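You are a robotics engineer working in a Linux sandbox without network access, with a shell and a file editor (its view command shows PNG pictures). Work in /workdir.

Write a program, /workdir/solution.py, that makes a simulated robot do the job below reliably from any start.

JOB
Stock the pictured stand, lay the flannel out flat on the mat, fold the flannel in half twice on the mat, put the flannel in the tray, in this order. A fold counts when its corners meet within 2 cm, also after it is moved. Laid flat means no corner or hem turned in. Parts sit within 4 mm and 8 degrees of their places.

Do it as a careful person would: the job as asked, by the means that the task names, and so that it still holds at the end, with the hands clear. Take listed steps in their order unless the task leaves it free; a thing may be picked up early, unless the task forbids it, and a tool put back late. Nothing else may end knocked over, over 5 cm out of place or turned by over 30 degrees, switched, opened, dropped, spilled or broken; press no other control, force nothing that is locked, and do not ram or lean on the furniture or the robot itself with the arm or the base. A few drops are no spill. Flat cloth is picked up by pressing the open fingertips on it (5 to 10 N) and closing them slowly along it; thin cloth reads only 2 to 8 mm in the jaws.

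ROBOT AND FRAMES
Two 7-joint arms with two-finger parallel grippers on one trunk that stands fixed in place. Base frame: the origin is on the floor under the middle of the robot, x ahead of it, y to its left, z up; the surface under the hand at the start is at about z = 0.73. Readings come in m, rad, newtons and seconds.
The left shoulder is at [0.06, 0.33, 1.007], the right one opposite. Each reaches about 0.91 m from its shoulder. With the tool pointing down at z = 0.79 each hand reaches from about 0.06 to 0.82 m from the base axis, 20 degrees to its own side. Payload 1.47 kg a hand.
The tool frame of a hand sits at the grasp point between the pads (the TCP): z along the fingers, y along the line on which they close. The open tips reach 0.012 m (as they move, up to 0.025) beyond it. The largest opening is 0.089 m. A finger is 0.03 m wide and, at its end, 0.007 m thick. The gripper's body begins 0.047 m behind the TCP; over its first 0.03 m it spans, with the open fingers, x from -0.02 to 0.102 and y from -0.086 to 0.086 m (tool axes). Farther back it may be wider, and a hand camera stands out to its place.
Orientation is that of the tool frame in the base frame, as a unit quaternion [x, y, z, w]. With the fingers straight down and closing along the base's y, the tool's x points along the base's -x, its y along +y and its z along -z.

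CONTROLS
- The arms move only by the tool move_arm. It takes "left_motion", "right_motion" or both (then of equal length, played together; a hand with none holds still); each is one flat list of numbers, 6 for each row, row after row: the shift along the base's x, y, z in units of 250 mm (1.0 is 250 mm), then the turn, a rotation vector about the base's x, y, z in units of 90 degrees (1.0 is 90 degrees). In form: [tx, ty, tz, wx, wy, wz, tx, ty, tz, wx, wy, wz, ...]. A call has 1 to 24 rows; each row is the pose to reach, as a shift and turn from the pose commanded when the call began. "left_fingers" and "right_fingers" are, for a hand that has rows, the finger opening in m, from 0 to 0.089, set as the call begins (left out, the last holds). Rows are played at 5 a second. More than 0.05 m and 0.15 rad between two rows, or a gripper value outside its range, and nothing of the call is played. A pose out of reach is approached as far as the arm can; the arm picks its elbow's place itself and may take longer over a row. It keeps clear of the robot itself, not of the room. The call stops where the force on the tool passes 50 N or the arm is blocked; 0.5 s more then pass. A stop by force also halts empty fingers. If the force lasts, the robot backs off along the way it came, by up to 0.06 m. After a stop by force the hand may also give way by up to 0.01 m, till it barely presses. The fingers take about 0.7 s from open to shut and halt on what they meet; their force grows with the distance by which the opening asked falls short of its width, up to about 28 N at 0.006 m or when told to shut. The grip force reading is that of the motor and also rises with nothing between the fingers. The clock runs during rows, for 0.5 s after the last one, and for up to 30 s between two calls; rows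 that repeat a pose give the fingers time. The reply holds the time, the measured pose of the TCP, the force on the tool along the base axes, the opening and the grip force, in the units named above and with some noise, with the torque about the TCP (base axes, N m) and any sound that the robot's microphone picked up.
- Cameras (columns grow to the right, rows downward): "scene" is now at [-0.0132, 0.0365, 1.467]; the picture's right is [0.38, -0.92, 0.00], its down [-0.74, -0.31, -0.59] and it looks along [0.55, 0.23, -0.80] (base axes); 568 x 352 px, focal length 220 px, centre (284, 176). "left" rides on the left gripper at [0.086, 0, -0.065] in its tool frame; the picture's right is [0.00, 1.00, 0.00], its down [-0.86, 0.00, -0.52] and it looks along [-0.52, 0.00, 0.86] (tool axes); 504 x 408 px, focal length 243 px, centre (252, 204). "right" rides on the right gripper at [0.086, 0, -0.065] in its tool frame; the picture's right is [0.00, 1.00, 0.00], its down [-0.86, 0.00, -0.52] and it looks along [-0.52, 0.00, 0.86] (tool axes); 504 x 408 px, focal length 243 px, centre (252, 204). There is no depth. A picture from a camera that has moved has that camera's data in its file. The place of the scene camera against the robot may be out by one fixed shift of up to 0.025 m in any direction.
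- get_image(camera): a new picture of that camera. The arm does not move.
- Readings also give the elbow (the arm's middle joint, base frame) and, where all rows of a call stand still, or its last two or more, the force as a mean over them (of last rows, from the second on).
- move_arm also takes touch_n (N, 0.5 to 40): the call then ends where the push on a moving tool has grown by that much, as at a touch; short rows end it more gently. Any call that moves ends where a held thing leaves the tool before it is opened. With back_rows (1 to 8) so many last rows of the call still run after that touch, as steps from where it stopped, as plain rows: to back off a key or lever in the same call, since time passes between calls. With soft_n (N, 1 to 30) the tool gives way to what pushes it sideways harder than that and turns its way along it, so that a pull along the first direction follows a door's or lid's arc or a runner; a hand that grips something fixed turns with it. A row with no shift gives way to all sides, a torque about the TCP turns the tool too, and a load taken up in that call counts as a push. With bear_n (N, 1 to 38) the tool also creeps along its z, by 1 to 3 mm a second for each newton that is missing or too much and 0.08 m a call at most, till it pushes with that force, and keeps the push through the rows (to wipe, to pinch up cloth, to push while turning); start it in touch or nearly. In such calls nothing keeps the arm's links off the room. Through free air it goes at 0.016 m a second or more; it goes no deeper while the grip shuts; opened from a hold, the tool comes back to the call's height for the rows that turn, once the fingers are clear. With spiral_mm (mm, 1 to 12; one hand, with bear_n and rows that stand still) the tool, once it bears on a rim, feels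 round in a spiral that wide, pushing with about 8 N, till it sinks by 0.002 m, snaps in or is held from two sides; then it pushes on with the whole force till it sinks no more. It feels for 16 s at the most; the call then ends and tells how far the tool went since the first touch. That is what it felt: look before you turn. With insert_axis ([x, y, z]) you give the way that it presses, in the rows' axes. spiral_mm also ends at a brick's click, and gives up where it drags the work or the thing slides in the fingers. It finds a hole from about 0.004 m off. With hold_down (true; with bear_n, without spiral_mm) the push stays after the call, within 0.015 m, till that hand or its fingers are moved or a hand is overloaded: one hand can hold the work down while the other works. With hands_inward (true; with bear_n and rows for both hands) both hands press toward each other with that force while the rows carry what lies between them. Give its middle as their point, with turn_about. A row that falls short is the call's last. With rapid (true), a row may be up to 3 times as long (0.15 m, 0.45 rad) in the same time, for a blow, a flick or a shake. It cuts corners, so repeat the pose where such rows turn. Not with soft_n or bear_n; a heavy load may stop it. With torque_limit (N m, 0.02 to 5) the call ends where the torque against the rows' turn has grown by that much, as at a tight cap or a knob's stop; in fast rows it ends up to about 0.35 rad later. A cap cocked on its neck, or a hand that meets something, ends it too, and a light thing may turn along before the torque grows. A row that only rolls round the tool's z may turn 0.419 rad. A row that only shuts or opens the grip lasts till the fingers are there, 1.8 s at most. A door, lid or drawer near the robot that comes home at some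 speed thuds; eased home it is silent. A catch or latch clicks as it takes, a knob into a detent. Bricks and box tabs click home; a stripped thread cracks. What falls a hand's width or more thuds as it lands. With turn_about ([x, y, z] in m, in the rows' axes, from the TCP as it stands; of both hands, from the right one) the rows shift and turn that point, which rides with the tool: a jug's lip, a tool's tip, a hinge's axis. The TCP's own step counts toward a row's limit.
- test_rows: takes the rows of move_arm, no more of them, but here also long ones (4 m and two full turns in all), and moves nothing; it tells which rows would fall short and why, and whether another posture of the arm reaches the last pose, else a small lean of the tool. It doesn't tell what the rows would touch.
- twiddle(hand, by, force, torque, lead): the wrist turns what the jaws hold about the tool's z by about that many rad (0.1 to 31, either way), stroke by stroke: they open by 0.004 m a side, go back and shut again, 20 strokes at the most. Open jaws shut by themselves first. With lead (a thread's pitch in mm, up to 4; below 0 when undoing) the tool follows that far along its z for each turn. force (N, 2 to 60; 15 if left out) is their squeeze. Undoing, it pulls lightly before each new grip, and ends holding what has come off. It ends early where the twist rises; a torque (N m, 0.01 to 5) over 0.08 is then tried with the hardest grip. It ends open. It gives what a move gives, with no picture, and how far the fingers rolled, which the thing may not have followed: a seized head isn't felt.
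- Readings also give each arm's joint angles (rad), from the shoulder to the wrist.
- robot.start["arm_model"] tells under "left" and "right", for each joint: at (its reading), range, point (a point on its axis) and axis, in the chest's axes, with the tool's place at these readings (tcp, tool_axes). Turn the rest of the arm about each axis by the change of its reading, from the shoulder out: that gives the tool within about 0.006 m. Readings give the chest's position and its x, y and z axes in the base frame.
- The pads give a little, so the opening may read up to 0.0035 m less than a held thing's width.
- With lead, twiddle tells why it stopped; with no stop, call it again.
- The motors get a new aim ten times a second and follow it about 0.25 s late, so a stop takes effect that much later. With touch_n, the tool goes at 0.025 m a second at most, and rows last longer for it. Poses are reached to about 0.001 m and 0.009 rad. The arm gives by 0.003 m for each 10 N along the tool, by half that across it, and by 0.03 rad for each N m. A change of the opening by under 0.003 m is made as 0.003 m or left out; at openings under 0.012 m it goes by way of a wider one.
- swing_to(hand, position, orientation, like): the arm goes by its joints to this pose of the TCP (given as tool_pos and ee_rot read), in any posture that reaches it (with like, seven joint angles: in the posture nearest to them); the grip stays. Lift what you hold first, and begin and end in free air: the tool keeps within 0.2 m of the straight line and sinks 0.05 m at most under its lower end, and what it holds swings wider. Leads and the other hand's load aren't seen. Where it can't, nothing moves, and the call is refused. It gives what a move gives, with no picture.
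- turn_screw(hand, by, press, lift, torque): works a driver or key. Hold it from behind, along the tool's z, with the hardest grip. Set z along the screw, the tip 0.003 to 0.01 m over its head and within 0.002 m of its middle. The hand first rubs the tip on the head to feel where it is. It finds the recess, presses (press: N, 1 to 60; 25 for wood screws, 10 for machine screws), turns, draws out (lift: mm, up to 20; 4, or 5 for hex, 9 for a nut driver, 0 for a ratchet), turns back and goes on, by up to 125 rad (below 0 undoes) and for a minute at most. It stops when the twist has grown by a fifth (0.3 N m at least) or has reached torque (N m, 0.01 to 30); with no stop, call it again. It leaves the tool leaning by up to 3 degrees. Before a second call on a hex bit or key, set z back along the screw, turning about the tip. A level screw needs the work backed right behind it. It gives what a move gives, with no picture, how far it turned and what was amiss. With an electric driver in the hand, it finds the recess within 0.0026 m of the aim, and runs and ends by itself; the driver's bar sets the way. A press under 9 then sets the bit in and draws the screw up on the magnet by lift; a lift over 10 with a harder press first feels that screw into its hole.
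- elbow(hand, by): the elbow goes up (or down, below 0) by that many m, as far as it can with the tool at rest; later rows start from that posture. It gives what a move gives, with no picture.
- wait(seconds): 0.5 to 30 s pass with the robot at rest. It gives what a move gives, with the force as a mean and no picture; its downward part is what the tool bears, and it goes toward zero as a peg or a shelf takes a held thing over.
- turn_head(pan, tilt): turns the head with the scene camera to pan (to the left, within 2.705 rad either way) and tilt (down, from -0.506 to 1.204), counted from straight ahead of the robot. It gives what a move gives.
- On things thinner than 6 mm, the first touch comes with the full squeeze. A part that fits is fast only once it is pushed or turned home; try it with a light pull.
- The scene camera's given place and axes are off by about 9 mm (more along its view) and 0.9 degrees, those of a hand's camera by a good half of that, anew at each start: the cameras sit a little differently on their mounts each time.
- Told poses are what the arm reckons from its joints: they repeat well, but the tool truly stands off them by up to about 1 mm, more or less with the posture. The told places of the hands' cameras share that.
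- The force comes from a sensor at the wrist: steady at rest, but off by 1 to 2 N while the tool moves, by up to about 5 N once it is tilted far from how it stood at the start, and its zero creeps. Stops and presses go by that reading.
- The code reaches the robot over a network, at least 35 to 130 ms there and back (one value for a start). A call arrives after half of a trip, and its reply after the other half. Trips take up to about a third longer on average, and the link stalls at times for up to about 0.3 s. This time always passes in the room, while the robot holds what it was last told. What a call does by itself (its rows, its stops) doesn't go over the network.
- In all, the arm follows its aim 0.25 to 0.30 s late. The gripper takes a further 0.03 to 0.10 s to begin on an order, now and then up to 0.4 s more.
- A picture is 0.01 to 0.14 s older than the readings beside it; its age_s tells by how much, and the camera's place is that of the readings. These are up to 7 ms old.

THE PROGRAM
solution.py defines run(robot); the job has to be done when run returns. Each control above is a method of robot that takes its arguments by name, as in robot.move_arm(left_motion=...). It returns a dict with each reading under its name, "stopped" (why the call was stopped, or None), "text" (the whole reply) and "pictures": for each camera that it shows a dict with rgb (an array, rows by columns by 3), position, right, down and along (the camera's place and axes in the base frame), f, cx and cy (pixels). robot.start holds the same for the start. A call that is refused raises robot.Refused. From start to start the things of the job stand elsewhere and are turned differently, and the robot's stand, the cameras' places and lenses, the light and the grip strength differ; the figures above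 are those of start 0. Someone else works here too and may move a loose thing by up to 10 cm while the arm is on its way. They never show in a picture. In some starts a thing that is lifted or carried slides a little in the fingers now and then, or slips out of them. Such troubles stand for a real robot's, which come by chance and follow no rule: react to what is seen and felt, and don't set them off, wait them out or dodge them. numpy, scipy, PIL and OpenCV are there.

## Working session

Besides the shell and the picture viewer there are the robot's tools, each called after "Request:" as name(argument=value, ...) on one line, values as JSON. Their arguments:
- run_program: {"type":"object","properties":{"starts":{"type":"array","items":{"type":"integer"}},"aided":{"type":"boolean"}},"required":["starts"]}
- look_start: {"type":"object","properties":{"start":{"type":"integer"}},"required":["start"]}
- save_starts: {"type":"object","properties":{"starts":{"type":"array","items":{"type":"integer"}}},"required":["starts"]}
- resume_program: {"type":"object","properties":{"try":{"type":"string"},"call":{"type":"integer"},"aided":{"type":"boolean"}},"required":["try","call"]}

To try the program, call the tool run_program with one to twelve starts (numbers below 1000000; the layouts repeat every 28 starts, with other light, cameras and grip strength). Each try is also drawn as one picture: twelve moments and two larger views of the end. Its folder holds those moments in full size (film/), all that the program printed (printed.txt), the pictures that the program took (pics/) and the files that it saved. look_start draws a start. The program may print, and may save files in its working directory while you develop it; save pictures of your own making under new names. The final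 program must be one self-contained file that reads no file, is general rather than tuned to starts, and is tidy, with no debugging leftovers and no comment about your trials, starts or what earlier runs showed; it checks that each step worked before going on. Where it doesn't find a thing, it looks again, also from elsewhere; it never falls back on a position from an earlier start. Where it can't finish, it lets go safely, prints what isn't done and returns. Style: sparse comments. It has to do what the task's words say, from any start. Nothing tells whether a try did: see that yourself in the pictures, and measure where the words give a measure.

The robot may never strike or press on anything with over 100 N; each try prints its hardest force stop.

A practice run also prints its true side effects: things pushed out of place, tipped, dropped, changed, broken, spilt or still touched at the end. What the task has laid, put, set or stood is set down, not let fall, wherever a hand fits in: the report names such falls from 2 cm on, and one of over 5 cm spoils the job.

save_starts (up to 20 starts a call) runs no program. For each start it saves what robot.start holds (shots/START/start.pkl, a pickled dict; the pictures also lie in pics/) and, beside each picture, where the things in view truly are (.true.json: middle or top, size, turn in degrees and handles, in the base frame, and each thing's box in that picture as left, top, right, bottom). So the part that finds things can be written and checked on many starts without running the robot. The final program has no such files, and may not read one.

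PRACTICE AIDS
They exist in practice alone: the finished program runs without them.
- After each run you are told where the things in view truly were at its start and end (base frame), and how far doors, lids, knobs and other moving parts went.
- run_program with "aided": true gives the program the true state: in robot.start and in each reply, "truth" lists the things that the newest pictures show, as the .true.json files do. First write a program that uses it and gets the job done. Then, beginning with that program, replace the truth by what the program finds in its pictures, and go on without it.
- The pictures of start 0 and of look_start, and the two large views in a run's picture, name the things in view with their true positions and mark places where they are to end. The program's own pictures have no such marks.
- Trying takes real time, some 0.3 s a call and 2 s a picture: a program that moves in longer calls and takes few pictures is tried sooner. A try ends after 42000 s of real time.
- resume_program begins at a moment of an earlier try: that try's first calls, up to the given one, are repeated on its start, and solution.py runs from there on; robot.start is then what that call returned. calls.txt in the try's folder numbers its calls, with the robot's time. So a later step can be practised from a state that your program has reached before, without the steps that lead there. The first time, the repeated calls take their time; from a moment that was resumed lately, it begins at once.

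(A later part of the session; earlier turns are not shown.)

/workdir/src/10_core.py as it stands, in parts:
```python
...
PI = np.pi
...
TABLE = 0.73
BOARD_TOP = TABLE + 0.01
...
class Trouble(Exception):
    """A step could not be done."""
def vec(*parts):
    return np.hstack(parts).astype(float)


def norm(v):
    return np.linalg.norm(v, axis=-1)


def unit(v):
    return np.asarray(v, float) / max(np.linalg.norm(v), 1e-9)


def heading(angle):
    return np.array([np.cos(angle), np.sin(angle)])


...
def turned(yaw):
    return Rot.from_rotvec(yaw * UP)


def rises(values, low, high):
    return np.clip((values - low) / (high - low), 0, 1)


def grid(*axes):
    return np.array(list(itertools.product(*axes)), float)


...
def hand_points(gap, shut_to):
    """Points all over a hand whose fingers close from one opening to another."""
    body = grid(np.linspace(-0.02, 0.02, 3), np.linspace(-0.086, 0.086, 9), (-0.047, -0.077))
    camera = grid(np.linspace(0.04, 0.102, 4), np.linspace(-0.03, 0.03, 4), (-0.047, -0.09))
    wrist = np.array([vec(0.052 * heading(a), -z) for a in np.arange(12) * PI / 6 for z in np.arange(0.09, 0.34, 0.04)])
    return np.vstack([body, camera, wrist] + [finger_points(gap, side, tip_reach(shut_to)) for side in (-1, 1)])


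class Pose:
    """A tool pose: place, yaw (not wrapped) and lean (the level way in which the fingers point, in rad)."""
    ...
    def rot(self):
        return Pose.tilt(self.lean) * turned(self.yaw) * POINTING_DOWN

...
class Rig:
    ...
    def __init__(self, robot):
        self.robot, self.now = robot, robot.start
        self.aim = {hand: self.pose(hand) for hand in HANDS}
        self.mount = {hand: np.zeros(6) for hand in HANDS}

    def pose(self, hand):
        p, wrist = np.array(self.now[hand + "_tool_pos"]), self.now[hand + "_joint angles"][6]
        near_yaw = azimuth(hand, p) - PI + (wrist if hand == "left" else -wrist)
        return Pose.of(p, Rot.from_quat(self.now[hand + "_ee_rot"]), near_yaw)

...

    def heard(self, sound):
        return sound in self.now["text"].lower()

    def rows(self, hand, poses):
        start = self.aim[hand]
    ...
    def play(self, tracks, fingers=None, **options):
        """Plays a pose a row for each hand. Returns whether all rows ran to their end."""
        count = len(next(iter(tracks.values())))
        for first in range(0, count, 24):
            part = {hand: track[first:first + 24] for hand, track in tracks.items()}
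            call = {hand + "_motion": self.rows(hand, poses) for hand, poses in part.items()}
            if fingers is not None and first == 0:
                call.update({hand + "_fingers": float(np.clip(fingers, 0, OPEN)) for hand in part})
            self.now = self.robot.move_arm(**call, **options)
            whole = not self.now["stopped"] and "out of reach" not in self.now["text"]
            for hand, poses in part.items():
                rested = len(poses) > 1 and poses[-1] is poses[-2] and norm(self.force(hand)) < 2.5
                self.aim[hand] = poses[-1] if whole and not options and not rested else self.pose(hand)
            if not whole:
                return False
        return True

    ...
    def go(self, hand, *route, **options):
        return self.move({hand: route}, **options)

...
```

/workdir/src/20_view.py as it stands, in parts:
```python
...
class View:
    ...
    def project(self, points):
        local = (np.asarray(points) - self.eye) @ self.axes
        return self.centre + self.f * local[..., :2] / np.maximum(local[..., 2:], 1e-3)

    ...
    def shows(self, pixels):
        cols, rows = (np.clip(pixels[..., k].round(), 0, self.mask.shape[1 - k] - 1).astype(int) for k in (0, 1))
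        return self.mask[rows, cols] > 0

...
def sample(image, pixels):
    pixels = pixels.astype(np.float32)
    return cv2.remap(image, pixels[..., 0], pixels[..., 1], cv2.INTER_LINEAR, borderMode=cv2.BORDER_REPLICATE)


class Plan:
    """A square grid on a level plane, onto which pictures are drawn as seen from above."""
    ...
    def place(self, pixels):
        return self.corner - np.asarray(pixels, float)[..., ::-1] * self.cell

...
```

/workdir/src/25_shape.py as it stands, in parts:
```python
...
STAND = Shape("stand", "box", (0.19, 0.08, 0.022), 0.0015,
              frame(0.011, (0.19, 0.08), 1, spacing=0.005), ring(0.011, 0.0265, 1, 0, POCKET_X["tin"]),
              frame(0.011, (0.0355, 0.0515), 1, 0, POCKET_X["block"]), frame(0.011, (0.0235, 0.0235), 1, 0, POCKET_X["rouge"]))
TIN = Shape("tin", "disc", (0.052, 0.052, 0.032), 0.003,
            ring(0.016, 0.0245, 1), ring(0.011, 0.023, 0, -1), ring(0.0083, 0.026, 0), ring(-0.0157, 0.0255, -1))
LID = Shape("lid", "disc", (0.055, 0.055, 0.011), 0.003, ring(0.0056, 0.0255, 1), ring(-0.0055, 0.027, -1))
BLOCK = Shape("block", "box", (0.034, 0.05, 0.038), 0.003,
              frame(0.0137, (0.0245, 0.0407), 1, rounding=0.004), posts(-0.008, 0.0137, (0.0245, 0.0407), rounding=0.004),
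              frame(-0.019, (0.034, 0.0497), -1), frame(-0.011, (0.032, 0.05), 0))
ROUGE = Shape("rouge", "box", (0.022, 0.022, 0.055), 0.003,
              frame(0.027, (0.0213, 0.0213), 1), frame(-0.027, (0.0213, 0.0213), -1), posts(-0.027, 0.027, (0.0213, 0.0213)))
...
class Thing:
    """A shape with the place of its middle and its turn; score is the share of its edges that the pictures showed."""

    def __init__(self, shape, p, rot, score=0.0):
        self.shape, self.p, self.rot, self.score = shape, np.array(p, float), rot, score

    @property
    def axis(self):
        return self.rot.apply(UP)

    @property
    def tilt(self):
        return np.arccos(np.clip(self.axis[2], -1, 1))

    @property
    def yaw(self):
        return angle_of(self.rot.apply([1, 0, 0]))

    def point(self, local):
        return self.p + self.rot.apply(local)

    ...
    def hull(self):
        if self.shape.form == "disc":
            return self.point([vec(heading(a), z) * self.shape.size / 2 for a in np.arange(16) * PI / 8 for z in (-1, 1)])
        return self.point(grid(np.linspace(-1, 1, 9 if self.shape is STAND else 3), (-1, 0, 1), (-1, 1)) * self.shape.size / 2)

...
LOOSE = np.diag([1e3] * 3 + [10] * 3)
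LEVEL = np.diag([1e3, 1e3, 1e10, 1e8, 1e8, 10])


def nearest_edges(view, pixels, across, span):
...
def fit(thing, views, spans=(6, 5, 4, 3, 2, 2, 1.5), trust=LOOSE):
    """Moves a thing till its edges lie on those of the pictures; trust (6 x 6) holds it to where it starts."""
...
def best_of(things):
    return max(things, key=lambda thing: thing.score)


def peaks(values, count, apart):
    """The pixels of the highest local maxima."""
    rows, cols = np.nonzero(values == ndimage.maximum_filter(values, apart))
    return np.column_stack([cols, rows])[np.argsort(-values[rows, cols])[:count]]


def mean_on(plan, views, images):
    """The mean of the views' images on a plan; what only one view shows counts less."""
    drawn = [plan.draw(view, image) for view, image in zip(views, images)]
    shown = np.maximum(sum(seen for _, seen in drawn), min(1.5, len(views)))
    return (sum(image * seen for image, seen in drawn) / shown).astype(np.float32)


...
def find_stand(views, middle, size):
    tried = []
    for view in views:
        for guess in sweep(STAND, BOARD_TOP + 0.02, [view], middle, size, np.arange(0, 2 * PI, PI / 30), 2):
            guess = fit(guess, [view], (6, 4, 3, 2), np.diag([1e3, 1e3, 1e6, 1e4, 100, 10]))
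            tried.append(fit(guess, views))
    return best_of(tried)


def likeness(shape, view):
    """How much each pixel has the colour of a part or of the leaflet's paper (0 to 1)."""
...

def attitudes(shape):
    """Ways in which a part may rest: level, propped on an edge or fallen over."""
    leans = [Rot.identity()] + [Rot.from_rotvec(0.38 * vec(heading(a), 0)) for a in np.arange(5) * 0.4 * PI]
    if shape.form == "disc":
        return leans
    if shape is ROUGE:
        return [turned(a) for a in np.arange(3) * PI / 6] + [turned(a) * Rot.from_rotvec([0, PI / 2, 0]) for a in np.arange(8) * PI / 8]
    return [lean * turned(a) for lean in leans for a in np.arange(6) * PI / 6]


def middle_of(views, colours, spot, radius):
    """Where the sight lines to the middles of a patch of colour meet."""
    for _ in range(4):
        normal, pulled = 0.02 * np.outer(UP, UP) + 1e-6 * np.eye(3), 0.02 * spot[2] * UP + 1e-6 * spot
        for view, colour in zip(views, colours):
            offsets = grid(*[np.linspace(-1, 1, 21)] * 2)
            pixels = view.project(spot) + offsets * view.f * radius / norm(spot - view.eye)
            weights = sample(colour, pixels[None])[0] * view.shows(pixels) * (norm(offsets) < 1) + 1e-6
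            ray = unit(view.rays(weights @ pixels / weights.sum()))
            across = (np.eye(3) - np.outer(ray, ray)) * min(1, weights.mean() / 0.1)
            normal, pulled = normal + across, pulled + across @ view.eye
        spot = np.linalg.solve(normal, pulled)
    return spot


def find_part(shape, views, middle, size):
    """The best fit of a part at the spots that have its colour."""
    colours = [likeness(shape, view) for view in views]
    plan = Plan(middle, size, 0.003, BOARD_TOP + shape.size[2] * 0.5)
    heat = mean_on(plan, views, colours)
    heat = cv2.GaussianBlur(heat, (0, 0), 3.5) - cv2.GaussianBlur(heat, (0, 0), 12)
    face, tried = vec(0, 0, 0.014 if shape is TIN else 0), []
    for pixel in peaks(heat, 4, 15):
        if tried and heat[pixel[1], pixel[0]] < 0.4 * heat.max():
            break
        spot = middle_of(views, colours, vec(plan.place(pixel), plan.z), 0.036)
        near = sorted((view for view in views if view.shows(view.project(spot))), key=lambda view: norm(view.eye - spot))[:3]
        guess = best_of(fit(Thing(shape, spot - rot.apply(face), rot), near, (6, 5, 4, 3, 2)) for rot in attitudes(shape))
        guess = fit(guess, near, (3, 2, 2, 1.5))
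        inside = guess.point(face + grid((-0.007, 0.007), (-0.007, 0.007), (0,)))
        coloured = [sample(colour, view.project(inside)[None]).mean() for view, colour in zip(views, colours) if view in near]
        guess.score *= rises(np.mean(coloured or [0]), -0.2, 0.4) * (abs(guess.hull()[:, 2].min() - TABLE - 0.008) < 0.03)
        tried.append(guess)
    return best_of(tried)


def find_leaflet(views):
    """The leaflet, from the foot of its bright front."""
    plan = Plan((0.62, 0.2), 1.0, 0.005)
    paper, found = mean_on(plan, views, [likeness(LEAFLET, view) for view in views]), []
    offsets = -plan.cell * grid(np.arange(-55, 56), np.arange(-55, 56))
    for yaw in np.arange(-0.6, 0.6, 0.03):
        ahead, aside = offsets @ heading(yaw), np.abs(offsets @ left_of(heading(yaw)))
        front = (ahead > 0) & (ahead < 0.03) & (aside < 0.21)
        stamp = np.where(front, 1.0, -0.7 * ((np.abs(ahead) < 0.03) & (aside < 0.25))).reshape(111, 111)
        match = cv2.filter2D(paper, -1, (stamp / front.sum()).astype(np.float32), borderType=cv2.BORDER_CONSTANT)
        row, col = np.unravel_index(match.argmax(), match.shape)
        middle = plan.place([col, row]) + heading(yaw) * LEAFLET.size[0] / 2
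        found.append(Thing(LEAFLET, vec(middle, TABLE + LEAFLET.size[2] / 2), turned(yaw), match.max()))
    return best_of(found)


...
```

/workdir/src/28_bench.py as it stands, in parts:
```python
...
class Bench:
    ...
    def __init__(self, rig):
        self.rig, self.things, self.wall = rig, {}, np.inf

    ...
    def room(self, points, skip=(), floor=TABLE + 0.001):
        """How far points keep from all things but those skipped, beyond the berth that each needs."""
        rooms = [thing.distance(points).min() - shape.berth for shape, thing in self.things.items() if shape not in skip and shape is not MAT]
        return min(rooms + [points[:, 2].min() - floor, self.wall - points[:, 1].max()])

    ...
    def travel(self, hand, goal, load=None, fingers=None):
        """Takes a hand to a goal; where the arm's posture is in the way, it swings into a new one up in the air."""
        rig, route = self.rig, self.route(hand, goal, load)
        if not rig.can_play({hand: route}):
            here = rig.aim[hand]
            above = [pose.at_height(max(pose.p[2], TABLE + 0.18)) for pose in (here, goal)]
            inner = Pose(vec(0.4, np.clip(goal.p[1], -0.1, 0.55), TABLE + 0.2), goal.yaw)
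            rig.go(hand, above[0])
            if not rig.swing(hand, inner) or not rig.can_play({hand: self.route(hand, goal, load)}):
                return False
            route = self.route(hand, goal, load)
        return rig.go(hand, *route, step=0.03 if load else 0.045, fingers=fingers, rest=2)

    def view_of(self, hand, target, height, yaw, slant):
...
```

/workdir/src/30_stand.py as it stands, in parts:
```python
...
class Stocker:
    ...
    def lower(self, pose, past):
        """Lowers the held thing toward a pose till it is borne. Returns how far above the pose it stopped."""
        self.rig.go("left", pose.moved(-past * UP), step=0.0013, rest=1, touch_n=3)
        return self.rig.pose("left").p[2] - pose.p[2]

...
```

```bash
cd /workdir && grep -h -E "seated|lowered|spiral|press" runs/009_start{0,1,7,11}/log.txt | cut -c1-200; grep -h -B3 -A1 "snap" runs/009_*/trace.txt | cut -c1-230 | head -30
```

```text
lowered tin 0.009642292896580473 [ 0.1 -0.6  0. ]
spiral -0.0013577071034195365 ['t: 99.1', 'left_tool_pos: [0.5172, 0.6812, 0.7891]']
seated [[-3.7 -2.2  0.9] t0.1/0] [[-1.8 -0.7 -0.3] t1.2/0]
lowered lid 0.0033028272814518145 [-0.2  0.  -0.3]
press 20 -0.008597172718548207 [-3.77 -2.17 13.53] False
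press 36 -0.014597172718548213 [-8.79 -6.15 32.05] False
seated [[-3.4 -1.2 -2.4] t0.1/0] [[-0.6  0.8 -2.4] t1.2/0]
lowered block 0.010051578119583016 [-0.3  0.   0.4]
spiral -0.0011484218804169721 ['t: 253.3', 'left_tool_pos: [0.5645, 0.6468, 0.7869]']
seated [[3.5 1.1 1.3] t0.0/0 y0.4] [[0.2 0.3 0.3] t0.7/0 y0.4]
lowered rouge 0.0088515960668053 [-0.2  0.3  0.3]
spiral -0.005348403933194801 ['t: 299.3', 'left_tool_pos: [0.6263, 0.6135, 0.8039]']
seated [[-7.4 -0.1  1.8] t0.0/0 y0.3] [[ 1.1 -0.5 14.4] t3.9/0 y1.0]
lowered tin 0.008517156797729353 [ 0.2  0.  -0.8]
spiral -0.00318284320227058 ['t: 145.0', 'left_tool_pos: [0.5404, 0.4756, 0.786]']
seated [[-1.8 -0.5  1.4] t0.1/0] [[ 0.3  0.2 -0.2] t0.6/0]
lowered lid 4.48762781468659e-05 [0.3 0.  0.9]
press 20 -0.0029551237218531368 [-5.03 -1.36 16.72] False
press 36 -0.01595512372185315 [-10.09  -1.96  30.38] False
seated [[-2.  -0.4 -1.3] t0.1/0] [[ 0.5  0.5 -0.7] t3.7/0]
lowered block 0.00797052923647612 [ 0.3 -0.6 -0.1]
spiral -0.0008294707635239096 ['t: 415.3', 'left_tool_pos: [0.5641, 0.5311, 0.7872]']
seated [[-4.1  0.7  1.6] t0.0/0 y-1.5] [[-0.3 -0.4  0.1] t7.7/0 y-2.2]
lowered rouge 0.00962865286386616 [ 0.3 -0.4  0. ]
spiral -0.004271347136133863 ['t: 454.4', 'left_tool_pos: [0.5812, 0.5921, 0.8036]']
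seated [[2.6 1.2 1.7] t0.0/0 y-0.5] [[-0.7 -1.9 -3.4] t0.9/0 y0.3]
lowered tin 0.0019417211540213586 [ 0.1 -0.1 -0.7]
seated [[-0.1 -1.3  1.4] t0.0/0] [[-0.3 -0.4  0.3] t0.2/0]
lowered lid -0.0006415094437329794 [ 0.1 -0.2  1. ]
press 20 -0.015241509443732926 [-2.06 -2.87 12.4 ] False
press 36 -0.015641509443732993 [-10.35  -7.25  33.71] False
seated [[-0.9 -2.7 -1.1] t0.1/0] [[ 0.7 -2.  -4.1] t2.4/0]
lowered block 0.010633385971587916 [-0.2  0.   0.2]
spiral -0.0017666140284120502 ['t: 204.4', 'left_tool_pos: [0.5176, 0.6652, 0.7868]']
seated [[0.4 2.3 1.6] t0.0/0 y-0.4] [[0.2 0.6 1.4] t4.0/0 y-0.4]
lowered rouge 0.009151628488570873 [ 0.3 -0.1  0. ]
spiral -0.005148371511429106 ['t: 277.0', 'left_tool_pos: [0.535, 0.7227, 0.8036]']
seated [[ 3.6 -0.9  2.1] t0.0/180 y-0.1] [[-1.1 -2.  -3.5] t0.4/180 y0.6]
lowered tin -0.00198793464398217 [-0.4  0.  -0.4]
seated [[-0.1 -0.4  2.2] t0.1/0] [[-0.1  0.   1.3] t0.3/0]
lowered lid 0.0038381386580869092 [-0.6  0.3 -0.4]
press 20 -0.012861861341913139 [-2.51 -2.19 11.82] False
press 36 -0.015361861341913086 [-8.97 -9.61 33.29] False
seated [[-2.3 -2.6 -1.5] t0.0/0] [[-0.3 -1.  -2.5] t3.8/0]
lowered block 0.009438526349189735 [0.2 0.7 0.1]
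spiral -0.0010614736508102185 ['t: 251.3', 'left_tool_pos: [0.4988, 0.711, 0.7893]']
seated [[-1.1 -2.1  2.2] t0.0/0 y0.1] [[ 0.1 -1.3  1.3] t12.0/0 y-0.2]
!! 230 ['take', 'stock'] ['the left wrist leant on something, up to 34 N', 'hardest press of base, trunk or arm so far: 33 N', 'stopped in row 22 (left hand): the arm was blocked (hand on something ou
!! 231 ['take', 'stock'] ['the left wrist leant on something, up to 53 N', 'hardest press of base, trunk or arm so far: 53 N', 'stopped in row 2 (left hand): the arm was blocked (hand on something out
!! 232 ['take', 'stock'] ['the left wrist leant on something, up to 33 N', 'hardest press of base, trunk or arm so far: 53 N', 'stopped in row 3 (left hand): the arm was blocked (hand on something out
!! 234 ['travel', 'view_of'] ['the left wrist leant on something, up to 8 N', 'hardest press of base, trunk or arm so far: 53 N', 'stopped in row 2 (left hand): the force on the tool passed its limit 
!! 236 ['travel', 'view_of'] ['the left wrist leant on something, up to 58 N', 'hardest press of base, trunk or arm so far: 53 N', 'stopped in row 6 (left hand): the arm was blocked (hand on something
!! 238 ['travel', 'view_of'] ['the left wrist leant on something, up to 91 N', 'hardest press of base, trunk or arm so far: 57 N', 'stopped in row 5 (left hand): the arm was blocked; the commanded pos
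!! 240 ['travel', 'view_of'] ['the left wrist leant on something, up to 38 N', 'hardest press of base, trunk or arm so far: 57 N', 'stopped in row 2 (left hand): the arm was blocked (hand on something
!! 242 ['travel', 'view_of'] ['the left wrist leant on something, up to 40 N', 'hardest press of base, trunk or arm so far: 57 N', 'stopped in row 2 (left hand): the arm was blocked (hand on something
!! 244 ['travel', 'view_of'] ['the left wrist leant on something, up to 30 N', 'hardest press of base, trunk or arm so far: 57 N', 'stopped in row 2 (left hand): the arm was blocked; the commanded pos
!! 246 ['travel', 'view_of'] ['the left wrist leant on something, up to 42 N', 'hardest press of base, trunk or arm so far: 57 N', 'stopped in row 3 (left hand): the arm was blocked; the commanded pos
!! 248 ['travel', 'view_of'] ['the left wrist leant on something, up to 45 N', 'hardest press of base, trunk or arm so far: 57 N', 'stopped in row 2 (left hand): the arm was blocked; the commanded pos
!! 250 ['travel', 'view_of'] ['the left wrist leant on something, up to 25 N', 'hardest press of base, trunk or arm so far: 57 N', 'stopped in row 2 (left hand): the arm was blocked; the commanded pos
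!! 252 ['travel', 'view_of'] ['the left wrist leant on something, up to 40 N', 'hardest press of base, trunk or arm so far: 57 N', 'stopped in row 3 (left hand): the arm was blocked; the commanded pos
!! 254 ['travel', 'view_of'] ['the left wrist leant on something, up to 48 N', 'hardest press of base, trunk or arm so far: 57 N', 'stopped in row 4 (left hand): the arm was blocked (hand on something
!! 256 ['travel', 'view_of'] ['the left wrist leant on something, up to 33 N', 'hardest press of base, trunk or arm so far: 57 N', 'stopped in row 3 (left hand): the arm was blocked; the commanded pos
!! 258 ['travel', 'view_of'] ['the left wrist leant on something, up to 28 N', 'hardest press of base, trunk or arm so far: 57 N', 'stopped in row 3 (left hand): the arm was blocked; the commanded pos
lowered rouge 0.009636972897201113 [-0.5  0.6  0.2]
spiral -0.004763027102798856 ['t: 382.3', 'left_tool_pos: [0.5586, 0.7026, 0.8041]']
seated [[-5.1 -3.6  2.6] t0.0/180 y-0.5] [[ 4.2 -2.8 18.2] t8.2/180 y0.4]
138 settle<line_up<insert move_arm t=176.5 {} | l [0.5401, 0.475, 0.8133] F[0.41, -0.06, -0.39] g0.0541/27.0 J[-0.3, 0.3, -0.0, 2.1, -0.0, 0.7, 1.0] 
139 line_up<insert<stock get_image left 
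140 lower<insert<stock move_arm t=179.8 {'touch_n': 3} | l [0.5396, 0.4748, 0.8006] F[0.3, 0.0, 0.9] g0.0541/28.2 J[-0.3, 0.3, -0.0, 2.1, -0.0, 0.7, 1.0] ["stopped in row 13 (left hand): the force on the tool changed by as much as
141 insert<stock<run move_arm t=182.4 {'bear_n': 20} | l [0.5412, 0.4751, 0.7976] F[-5.03, -1.36, 16.72] g0.0541/27.7 J[-0.3, 0.4, -0.0, 2.1, -0.0, 0.6, 1.0] ['heard: snap']
142 insert<stock<run move_arm t=185.1 {'bear_n': 36} | l [0.5422, 0.4767, 0.7846] F[-10.09, -1.96, 30.38] g0.0537/27.7 J[-0.3, 0.4, -0.0, 2.1, -0.0, 0.6, 1.0] 
--
123 settle<line_up<insert move_arm t=156.0 {} | l [0.501, 0.6279, 0.8108] F[-0.21, 0.28, -0.49] g0.0547/27.7 J[-0.4, 0.4, -0.3, 2.0, 0.2, 0.8, -0.6] 
124 line_up<insert<stock get_image left 
125 lower<insert<stock move_arm t=159.1 {'touch_n': 3} | l [0.5013, 0.6272, 0.8] F[-0.1, 0.3, -0.4] g0.0547/28.1 J[-0.4, 0.4, -0.2, 2.0, 0.2, 0.7, -0.6] ["stopped in row 11 (left hand): the force on the tool changed by as much as 
126 insert<stock<run move_arm t=161.7 {'bear_n': 20} | l [0.5042, 0.6284, 0.7862] F[-3.35, -1.69, 12.59] g0.0547/28.1 J[-0.4, 0.5, -0.2, 2.0, 0.2, 0.7, -0.6] ['heard: snap']
127 insert<stock<run move_arm t=164.3 {'bear_n': 36} | l [0.5047, 0.6287, 0.7848] F[-9.84, -7.25, 33.26] g0.0547/28.0 J[-0.4, 0.5, -0.2, 2.0, 0.2, 0.7, -0.6] 
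--
92 settle<line_up<insert move_arm t=121.8 {} | l [0.4931, 0.6081, 0.8126] F[-0.05, 0.07, -0.19] g0.0544/23.3 J[-0.6, 0.4, 0.1, 2.0, -0.0, 0.8, 2.2] 
93 line_up<insert<stock get_image left 
94 lower<insert<stock move_arm t=125.7 {'touch_n': 3} | l [0.4937, 0.6077, 0.7985] F[0.1, -0.2, 1.0] g0.0544/23.7 J[-0.6, 0.4, 0.0, 2.0, -0.1, 0.7, 2.2] ["stopped in row 15 (left hand): the force on the tool changed by as much as 
95 insert<stock<run move_arm t=128.3 {'bear_n': 20} | l [0.4957, 0.6078, 0.7839] F[-2.06, -2.87, 12.4] g0.0531/23.2 J[-0.6, 0.4, 0.0, 2.0, -0.1, 0.7, 2.2] ['heard: snap']
96 insert<stock<run move_arm t=130.9 {'bear_n': 36} | l [0.496, 0.6082, 0.7835] F[-10.35, -7.25, 33.71] g0.0531/23.9 J[-0.6, 0.4, 0.0, 2.0, -0.0, 0.7, 2.2] 
```

```bash
cd /workdir && python3 - <<'E'
def sub(path, old, new, n=1):
    s=open(path).read(); assert s.count(old)>=1, (path, old); open(path,'w').write(s.replace(old,new) if n==0 else s.replace(old,new,n))
C='src/10_core.py'
sub(C,'''    wrist = np.array([vec(0.052 * heading(a), -z) for a in np.arange(12) * PI / 6 for z in np.arange(0.09, 0.34, 0.04)])''',
'''    wrist = np.array([vec((0.052 if z < 0.2 else 0.06) * heading(a), -z) for a in np.arange(12) * PI / 6 for z in np.arange(0.09, 0.42, 0.04)])''')
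sub(C,'''        self.robot, self.now = robot, robot.start
''','''        self.robot, self.now, self.sounds = robot, robot.start, ""
''')
sub(C,'''    def heard(self, sound):
        return sound in self.now["text"].lower()

''','''    def bumped(self):
        return "leant on" in self.now["text"] or "was blocked" in self.now["text"]

''')
sub(C,'''            whole = not self.now''','''            self.sounds += "".join(text for text in self.now["text"].splitlines() if text.startswith("heard"))
            whole = not self.now''')

S='src/25_shape.py'
sub(S,'''    @property
    def yaw(self):''','''    @property
    def level(self):
        return np.abs(self.rot.as_matrix()[2]).max() > 0.99999

    @property
    def yaw(self):''')
sub(S,'''LEVEL = np.diag([1e3, 1e3, 1e10, 1e8, 1e8, 10])
''','''LEVEL = np.diag([1e3, 1e3, 1e10, 1e8, 1e8, 10])
RESTING = np.diag([1e3, 1e3, 1e6, 1e8, 1e8, 10])
''')
sub(S,'''            tried.append(fit(guess, views))
    return best_of(tried)
''','''            tried.append(fit(guess, views))
    stand = best_of(tried)
    return stand if stand.tilt > 0.03 else fit(Thing(STAND, stand.p, turned(stand.yaw)), views, (2, 2, 1.5), RESTING)
''')
s=open(S).read()
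a=s.index('def attitudes'); b=s.index('def middle_of')
s=s[:a]+'''def attitudes(shape):
    """The ways in which a part may rest level, upright or fallen over, and those in which it may be propped on an edge."""
    yaws = [turned(a) for a in np.arange(6) * PI / 6]
    upright = yaws[:1] if shape.form == "disc" else yaws[:3] if shape is ROUGE else yaws
    fallen = [turned(a) * Rot.from_rotvec([0, PI / 2, 0]) for a in np.arange(8 if shape is ROUGE else 0) * PI / 8]
    leans = [Rot.from_rotvec(0.33 * vec(heading(a), 0)) for a in np.arange(6) * PI / 3]
    return upright + fallen, upright + fallen if shape is ROUGE else [lean * rot for lean in leans for rot in upright]


def settled(shape, rot, place, floor):
    thing = Thing(shape, vec(place[:2], 0), rot)
    return Thing(shape, vec(place[:2], floor - thing.hull()[:, 2].min()), rot)


'''+s[b:]
a=s.index('        guess = best_of(fit(Thing(shape, spot - rot'); b=s.index('        inside = guess.point')
s=s[:a]+'''        level, propped = attitudes(shape)
        flat = best_of(fit(settled(shape, rot, spot, floor), near, (8, 6, 4, 3, 2), RESTING) for rot in level for floor in (TABLE, BOARD_TOP))
        flat = fit(flat, near, (3, 2, 2, 1.5), RESTING)
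        free = best_of([fit(Thing(shape, spot - rot.apply(face), rot), near, (6, 5, 4, 3, 2)) for rot in propped] + [fit(flat, near, (3, 2))])
        free = fit(free, near, (3, 2, 2, 1.5))
        guess = free if free.score > flat.score + 0.04 and np.abs(free.rot.as_matrix()[2]).max() < 0.997 else flat
'''+s[b:]
open(S,'w').write(s)

B='src/28_bench.py'
sub(B,'''        return min(rooms + [points[:, 2].min() - floor, self.wall - points[:, 1].max()])''',
'''        sill = 0.055 * (points[:, 2] > TABLE + 0.3)
        return min(rooms + [points[:, 2].min() - floor, self.wall - (points[:, 1] + sill).max()])''')
sub(B,'''        return rig.go(hand, *route, step=0.03 if load else 0.045, fingers=fingers, rest=2)
''','''        arrived = rig.go(hand, *route, step=0.03 if load else 0.045, fingers=fingers, rest=2)
        if not arrived and rig.bumped():
            self.back_off(hand)
        return arrived

    def back_off(self, hand):
        """Frees an arm that has met something: toward the open middle of the table and upright."""
        self.bumps += 1
        here = self.rig.pose(hand)
        away = vec(0.05 * unit(vec(0.42, 0.25) - here.p[:2]), 0.01)
        self.rig.go(hand, Pose(here.p + away, here.yaw, here.lean / 2), step=0.01, rest=2)
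        if self.bumps > 4:
            raise Trouble("an arm keeps meeting something")
''')
sub(B,'''self.rig, self.things, self.wall = rig, {}, np.inf''','''self.rig, self.things, self.wall, self.bumps = rig, {}, np.inf, 0''')
E
python3 dev/eval_parts.py | grep view | sort -k2,2 -s | awk '{printf "%s%s", $0, (NR%2?"   |":"\n")}'
```

```text
  view block 0.84 [-0.6  0.2  0.9] 16.1/16   |  view block 0.84 [-0.8  0.5  0.8] 0.0/0
  view block 0.79 [-0.4  0.8  1.1] 0.0/0   |  view block 0.86 [ 0.6 -0.3  0.2] 0.0/0
  view block 0.88 [-0.1 -0.3  0.1] 0.0/0   |  view block 0.85 [-0.1 -0.4  0.2] 0.0/0
  view block 0.88 [-0.1 -0.2  0.3] 0.0/0   |  view block 0.84 [0.3 0.1 0.5] 0.0/0
  view block 0.90 [0.2 0.  0.2] 0.0/0   |  view block 0.81 [ 0.5 -0.4  0.6] 0.0/0
  view block 0.84 [-0.6 -0.4  1.5] 0.0/0   |  view block 0.78 [0.3 1.  1. ] 20.8/20
  view block 0.89 [0.1 0.6 0.3] 20.3/20   |  view block 0.88 [0.2 0.4 0.5] 20.4/20
  view block 0.88 [0.1 0.5 0.4] 20.4/20   |  view block 0.88 [-0.2  0.4  0. ] 20.8/20
  view block 0.87 [-0.1  0.4  0.1] 21.1/20   |  view block 0.61 [ 0.9 -4.5 -5.3] 0.0/24
  view block 0.63 [ 0.4 -1.9  1.4] 12.2/24   |  view block 0.86 [0.6 0.8 1.2] 0.0/0
  view block 0.87 [0.6 0.5 0.7] 0.0/0   |  view block 0.88 [1.2 0.  0.9] 0.0/0
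  view block 0.88 [0.7 0.1 0.4] 0.0/0   |  view block 0.87 [0.8 0.4 0.9] 0.0/0
  view block 0.80 [-0.2 -0.4  1.1] 0.0/0   |  view block 0.86 [-0.6 -0.4  0.4] 0.0/0
  view lid 0.70 [0.2 0.6 1.3] 0.0/0   |  view lid 0.38 [ -2.1   1.9 -44.2] 0.0/0
  view lid 0.87 [1.2 0.1 0.8] 0.0/0   |  view lid 0.47 [ -0.7 -11.2  -9. ] 7.3/0
  view lid 0.39 [ -0.8  -5.2 -31.3] 0.0/0   |  view lid 0.32 [ -4.2  -5.7 -43.7] 0.0/0
  view lid 0.38 [ -0.8  -5.2 -31.8] 0.0/0   |  view lid 0.36 [ -4.2  -5.1 -43.3] 0.0/0
  view lid 0.67 [-0.6 -0.2  1.8] 0.0/0   |  view lid 0.65 [0.2 0.1 3.3] 9.1/0
  view lid 0.78 [-0.1  0.9  0.9] 0.0/0   |  view lid 0.68 [ 0.7 -0.5 -2.9] 11.7/17
  view lid 0.43 [  7.   -4.7 -33.7] 0.0/0   |  view lid 0.38 [  2.7  -3.2 -33.3] 0.0/0
  view lid 0.40 [  7.5  -8.3 -34. ] 0.0/0   |  view lid 0.37 [  9.2  -1.4 -42.8] 0.0/0
  view lid 0.39 [  9.5  -0.5 -43.3] 0.0/0   |  view lid 0.70 [-0.2 -2.3 -2.4] 15.9/22
  view lid 0.00 [-0.9  0.7  3. ] 11.8/0   |  view rouge 0.84 [-1.   0.8  0.3] 0.0/0
  view rouge 0.91 [-0.7  1.   0.1] 0.0/0   |  view rouge 0.89 [-0.5  1.4  0.4] 0.0/0
  view rouge 0.86 [-0.4  1.   0.2] 0.0/0   |  view rouge 0.92 [ 0.9 -0.2 -0.2] 0.0/0
  view rouge 0.89 [-0.5 -0.5  0.6] 90.0/90   |  view rouge 0.86 [-0.7 -0.4 -0.1] 90.0/90
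  view rouge 0.87 [-0.4  0.3  0.1] 90.0/90   |  view rouge 0.87 [-0.8 -0.6  0.5] 0.0/180
  view rouge 0.84 [ 0.1 -0.2 -0.4] 0.0/0   |  view rouge 0.79 [ 0.2 -0.1 -0.3] 0.0/0
  view rouge 0.86 [0.2 0.2 0.2] 0.0/0   |  view rouge 0.90 [ 0.2 -1.  -0.1] 90.0/90
  view rouge 0.90 [ 0.2 -0.9  0.9] 0.0/180   |  view tin 0.84 [-0.4  0.6  0.6] 0.0/0
  view tin 0.90 [ 1.  -0.3  0.1] 0.0/0   |  view tin 0.89 [ 0.4  0.3 -0.1] 0.0/0
  view tin 0.88 [0.6 0.2 0.2] 0.0/0   |  view tin 0.87 [ 0.2 -0.2 -0.3] 0.0/0
  view tin 0.85 [-0.7 -0.1  1.5] 0.0/0   |  view tin 0.83 [-0.5  0.4  1.2] 0.0/0
  view tin 0.86 [-0.1 -0.2  1.2] 0.0/0   |  view tin 0.76 [ 0.7 -0.3  1.6] 19.9/20
  view tin 0.77 [0.3 1.1 0.7] 0.0/0   |  view tin 0.90 [1.2 1.  0.6] 0.0/0
  view tin 0.87 [1.3 0.1 0.5] 0.0/0   |  view tin 0.86 [ 0.1 -0.6 -0.1] 16.9/17
```

```bash
cd /workdir && python3 - <<'E'
S='src/25_shape.py'
s=open(S).read()
a=s.index('def attitudes'); b=s.index('def settled')
s=s[:a]+'''def attitudes(shape, lean):
    """The ways in which a part may lie level, and those in which it may be propped on an edge."""
    upright = [turned(a) for a in np.arange(1 if shape.form == "disc" else 3 if shape is ROUGE else 6) * PI / 6]
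    falls = {ROUGE: [(0, 1, 0)], TIN: [(0, 1, 0)], BLOCK: [(0, 1, 0), (1, 0, 0)], LID: []}[shape] if shape is ROUGE or lean > 0.4 else []
    fallen = [turned(a) * Rot.from_rotvec(PI / 2 * vec(axis)) for axis in falls for a in np.arange(8 if shape is ROUGE else 16) * PI / 8]
    leans = [Rot.from_rotvec(lean * vec(heading(a + lean), 0)) for a in np.arange(6) * PI / 3]
    return upright + fallen, upright + (fallen if shape is ROUGE else [lean * rot for lean in leans for rot in upright])


'''+s[b:]
a=s.index('def find_part'); b=s.index('def find_leaflet')
s=s[:a]+'''def fit_part(shape, views, spot, lean):
    """The best fit of a part near a spot: level on the table or the board, unless it clearly fits better otherwise."""
    level, propped = attitudes(shape, lean)
    flat = best_of(fit(settled(shape, rot, spot, floor), views, (8, 6, 4, 3, 2), RESTING) for rot in level for floor in (TABLE, BOARD_TOP))
    flat = fit(flat, views, (3, 2, 2, 1.5), RESTING)
    free = best_of(fit(Thing(shape, spot - rot.apply(coloured_point(shape)), rot), views, (6, 5, 4, 3, 2)) for rot in propped)
    free = best_of(fit(guess, views, (3, 2, 2, 1.5)) for guess in (free, flat))
    differs = norm(free.p - flat.p) > 0.005 or np.abs(free.rot.as_matrix()[2]).max() < 0.997
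    return free if differs and free.score > flat.score + 0.04 else flat


def coloured_point(shape):
    return vec(0, 0, 0.012 if shape is TIN else 0)


def find_part(shape, views, middle, size):
    """The best fit of a part at the spots that have its colour."""
    colours = [likeness(shape, view) for view in views]
    plan = Plan(middle, size, 0.003, BOARD_TOP + shape.size[2] * 0.5)
    heat = mean_on(plan, views, colours)
    heat = cv2.GaussianBlur(heat, (0, 0), 3.5) - cv2.GaussianBlur(heat, (0, 0), 12)
    tried = []
    for lean, (col, row) in itertools.product((0.28, 0.45), peaks(heat, 4, 15)):
        if tried and (heat[row, col] < 0.4 * heat.max() or best_of(tried).score > 0.75 and lean > 0.4):
            continue
        spot = middle_of(views, colours, vec(plan.place([col, row]), plan.z), 0.036)
        near = sorted((view for view in views if view.shows(view.project(spot))), key=lambda view: norm(view.eye - spot))[:3]
        guess = fit_part(shape, near, spot, lean)
        inside = guess.point(coloured_point(shape) + grid((-0.007, 0.007), (-0.007, 0.007), (0,)))
        coloured = [sample(colour, view.project(inside)[None]).mean() for view, colour in zip(views, colours) if view in near]
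        guess.score *= rises(np.mean(coloured or [0]), -0.2, 0.4) * (-0.015 < guess.hull()[:, 2].min() - TABLE < 0.06)
        tried.append(guess)
    return best_of(tried)


'''+s[b:]
open(S,'w').write(s)
E
time python3 dev/eval_parts.py | grep view | sort -k2,2 -s | awk '$3<0.78{printf "%s%s", $0, (++n%2?"   |":"\n")}'
```

```text
  view block 0.61 [ 0.9 -4.5 -5.3] 0.0/24   |  view block 0.62 [ 0.4 -1.9  1.4] 12.2/24
  view lid 0.70 [0.2 0.6 1.3] 0.0/0   |  view lid 0.70 [-0.7  0.6  0.8] 1.9/0
  view lid 0.55 [ 1.4 -7.  -6.7] 2.3/0   |  view lid 0.67 [-0.6 -0.2  1.8] 0.0/0
  view lid 0.64 [0.2 0.1 3.3] 9.3/0   |  view lid 0.69 [ 0.6 -0.5 -3.2] 11.5/17
  view lid 0.70 [-0.1 -2.4 -2.5] 16.6/22   |  view lid 0.71 [-1.6  1.8  2.1] 1.2/0
  view tin 0.76 [ 0.7 -0.3  1.6] 19.9/20   |  view tin 0.77 [0.3 1.1 0.7] 0.0/0
real	0m29.644s
user	0m28.907s
sys	0m0.394s
```

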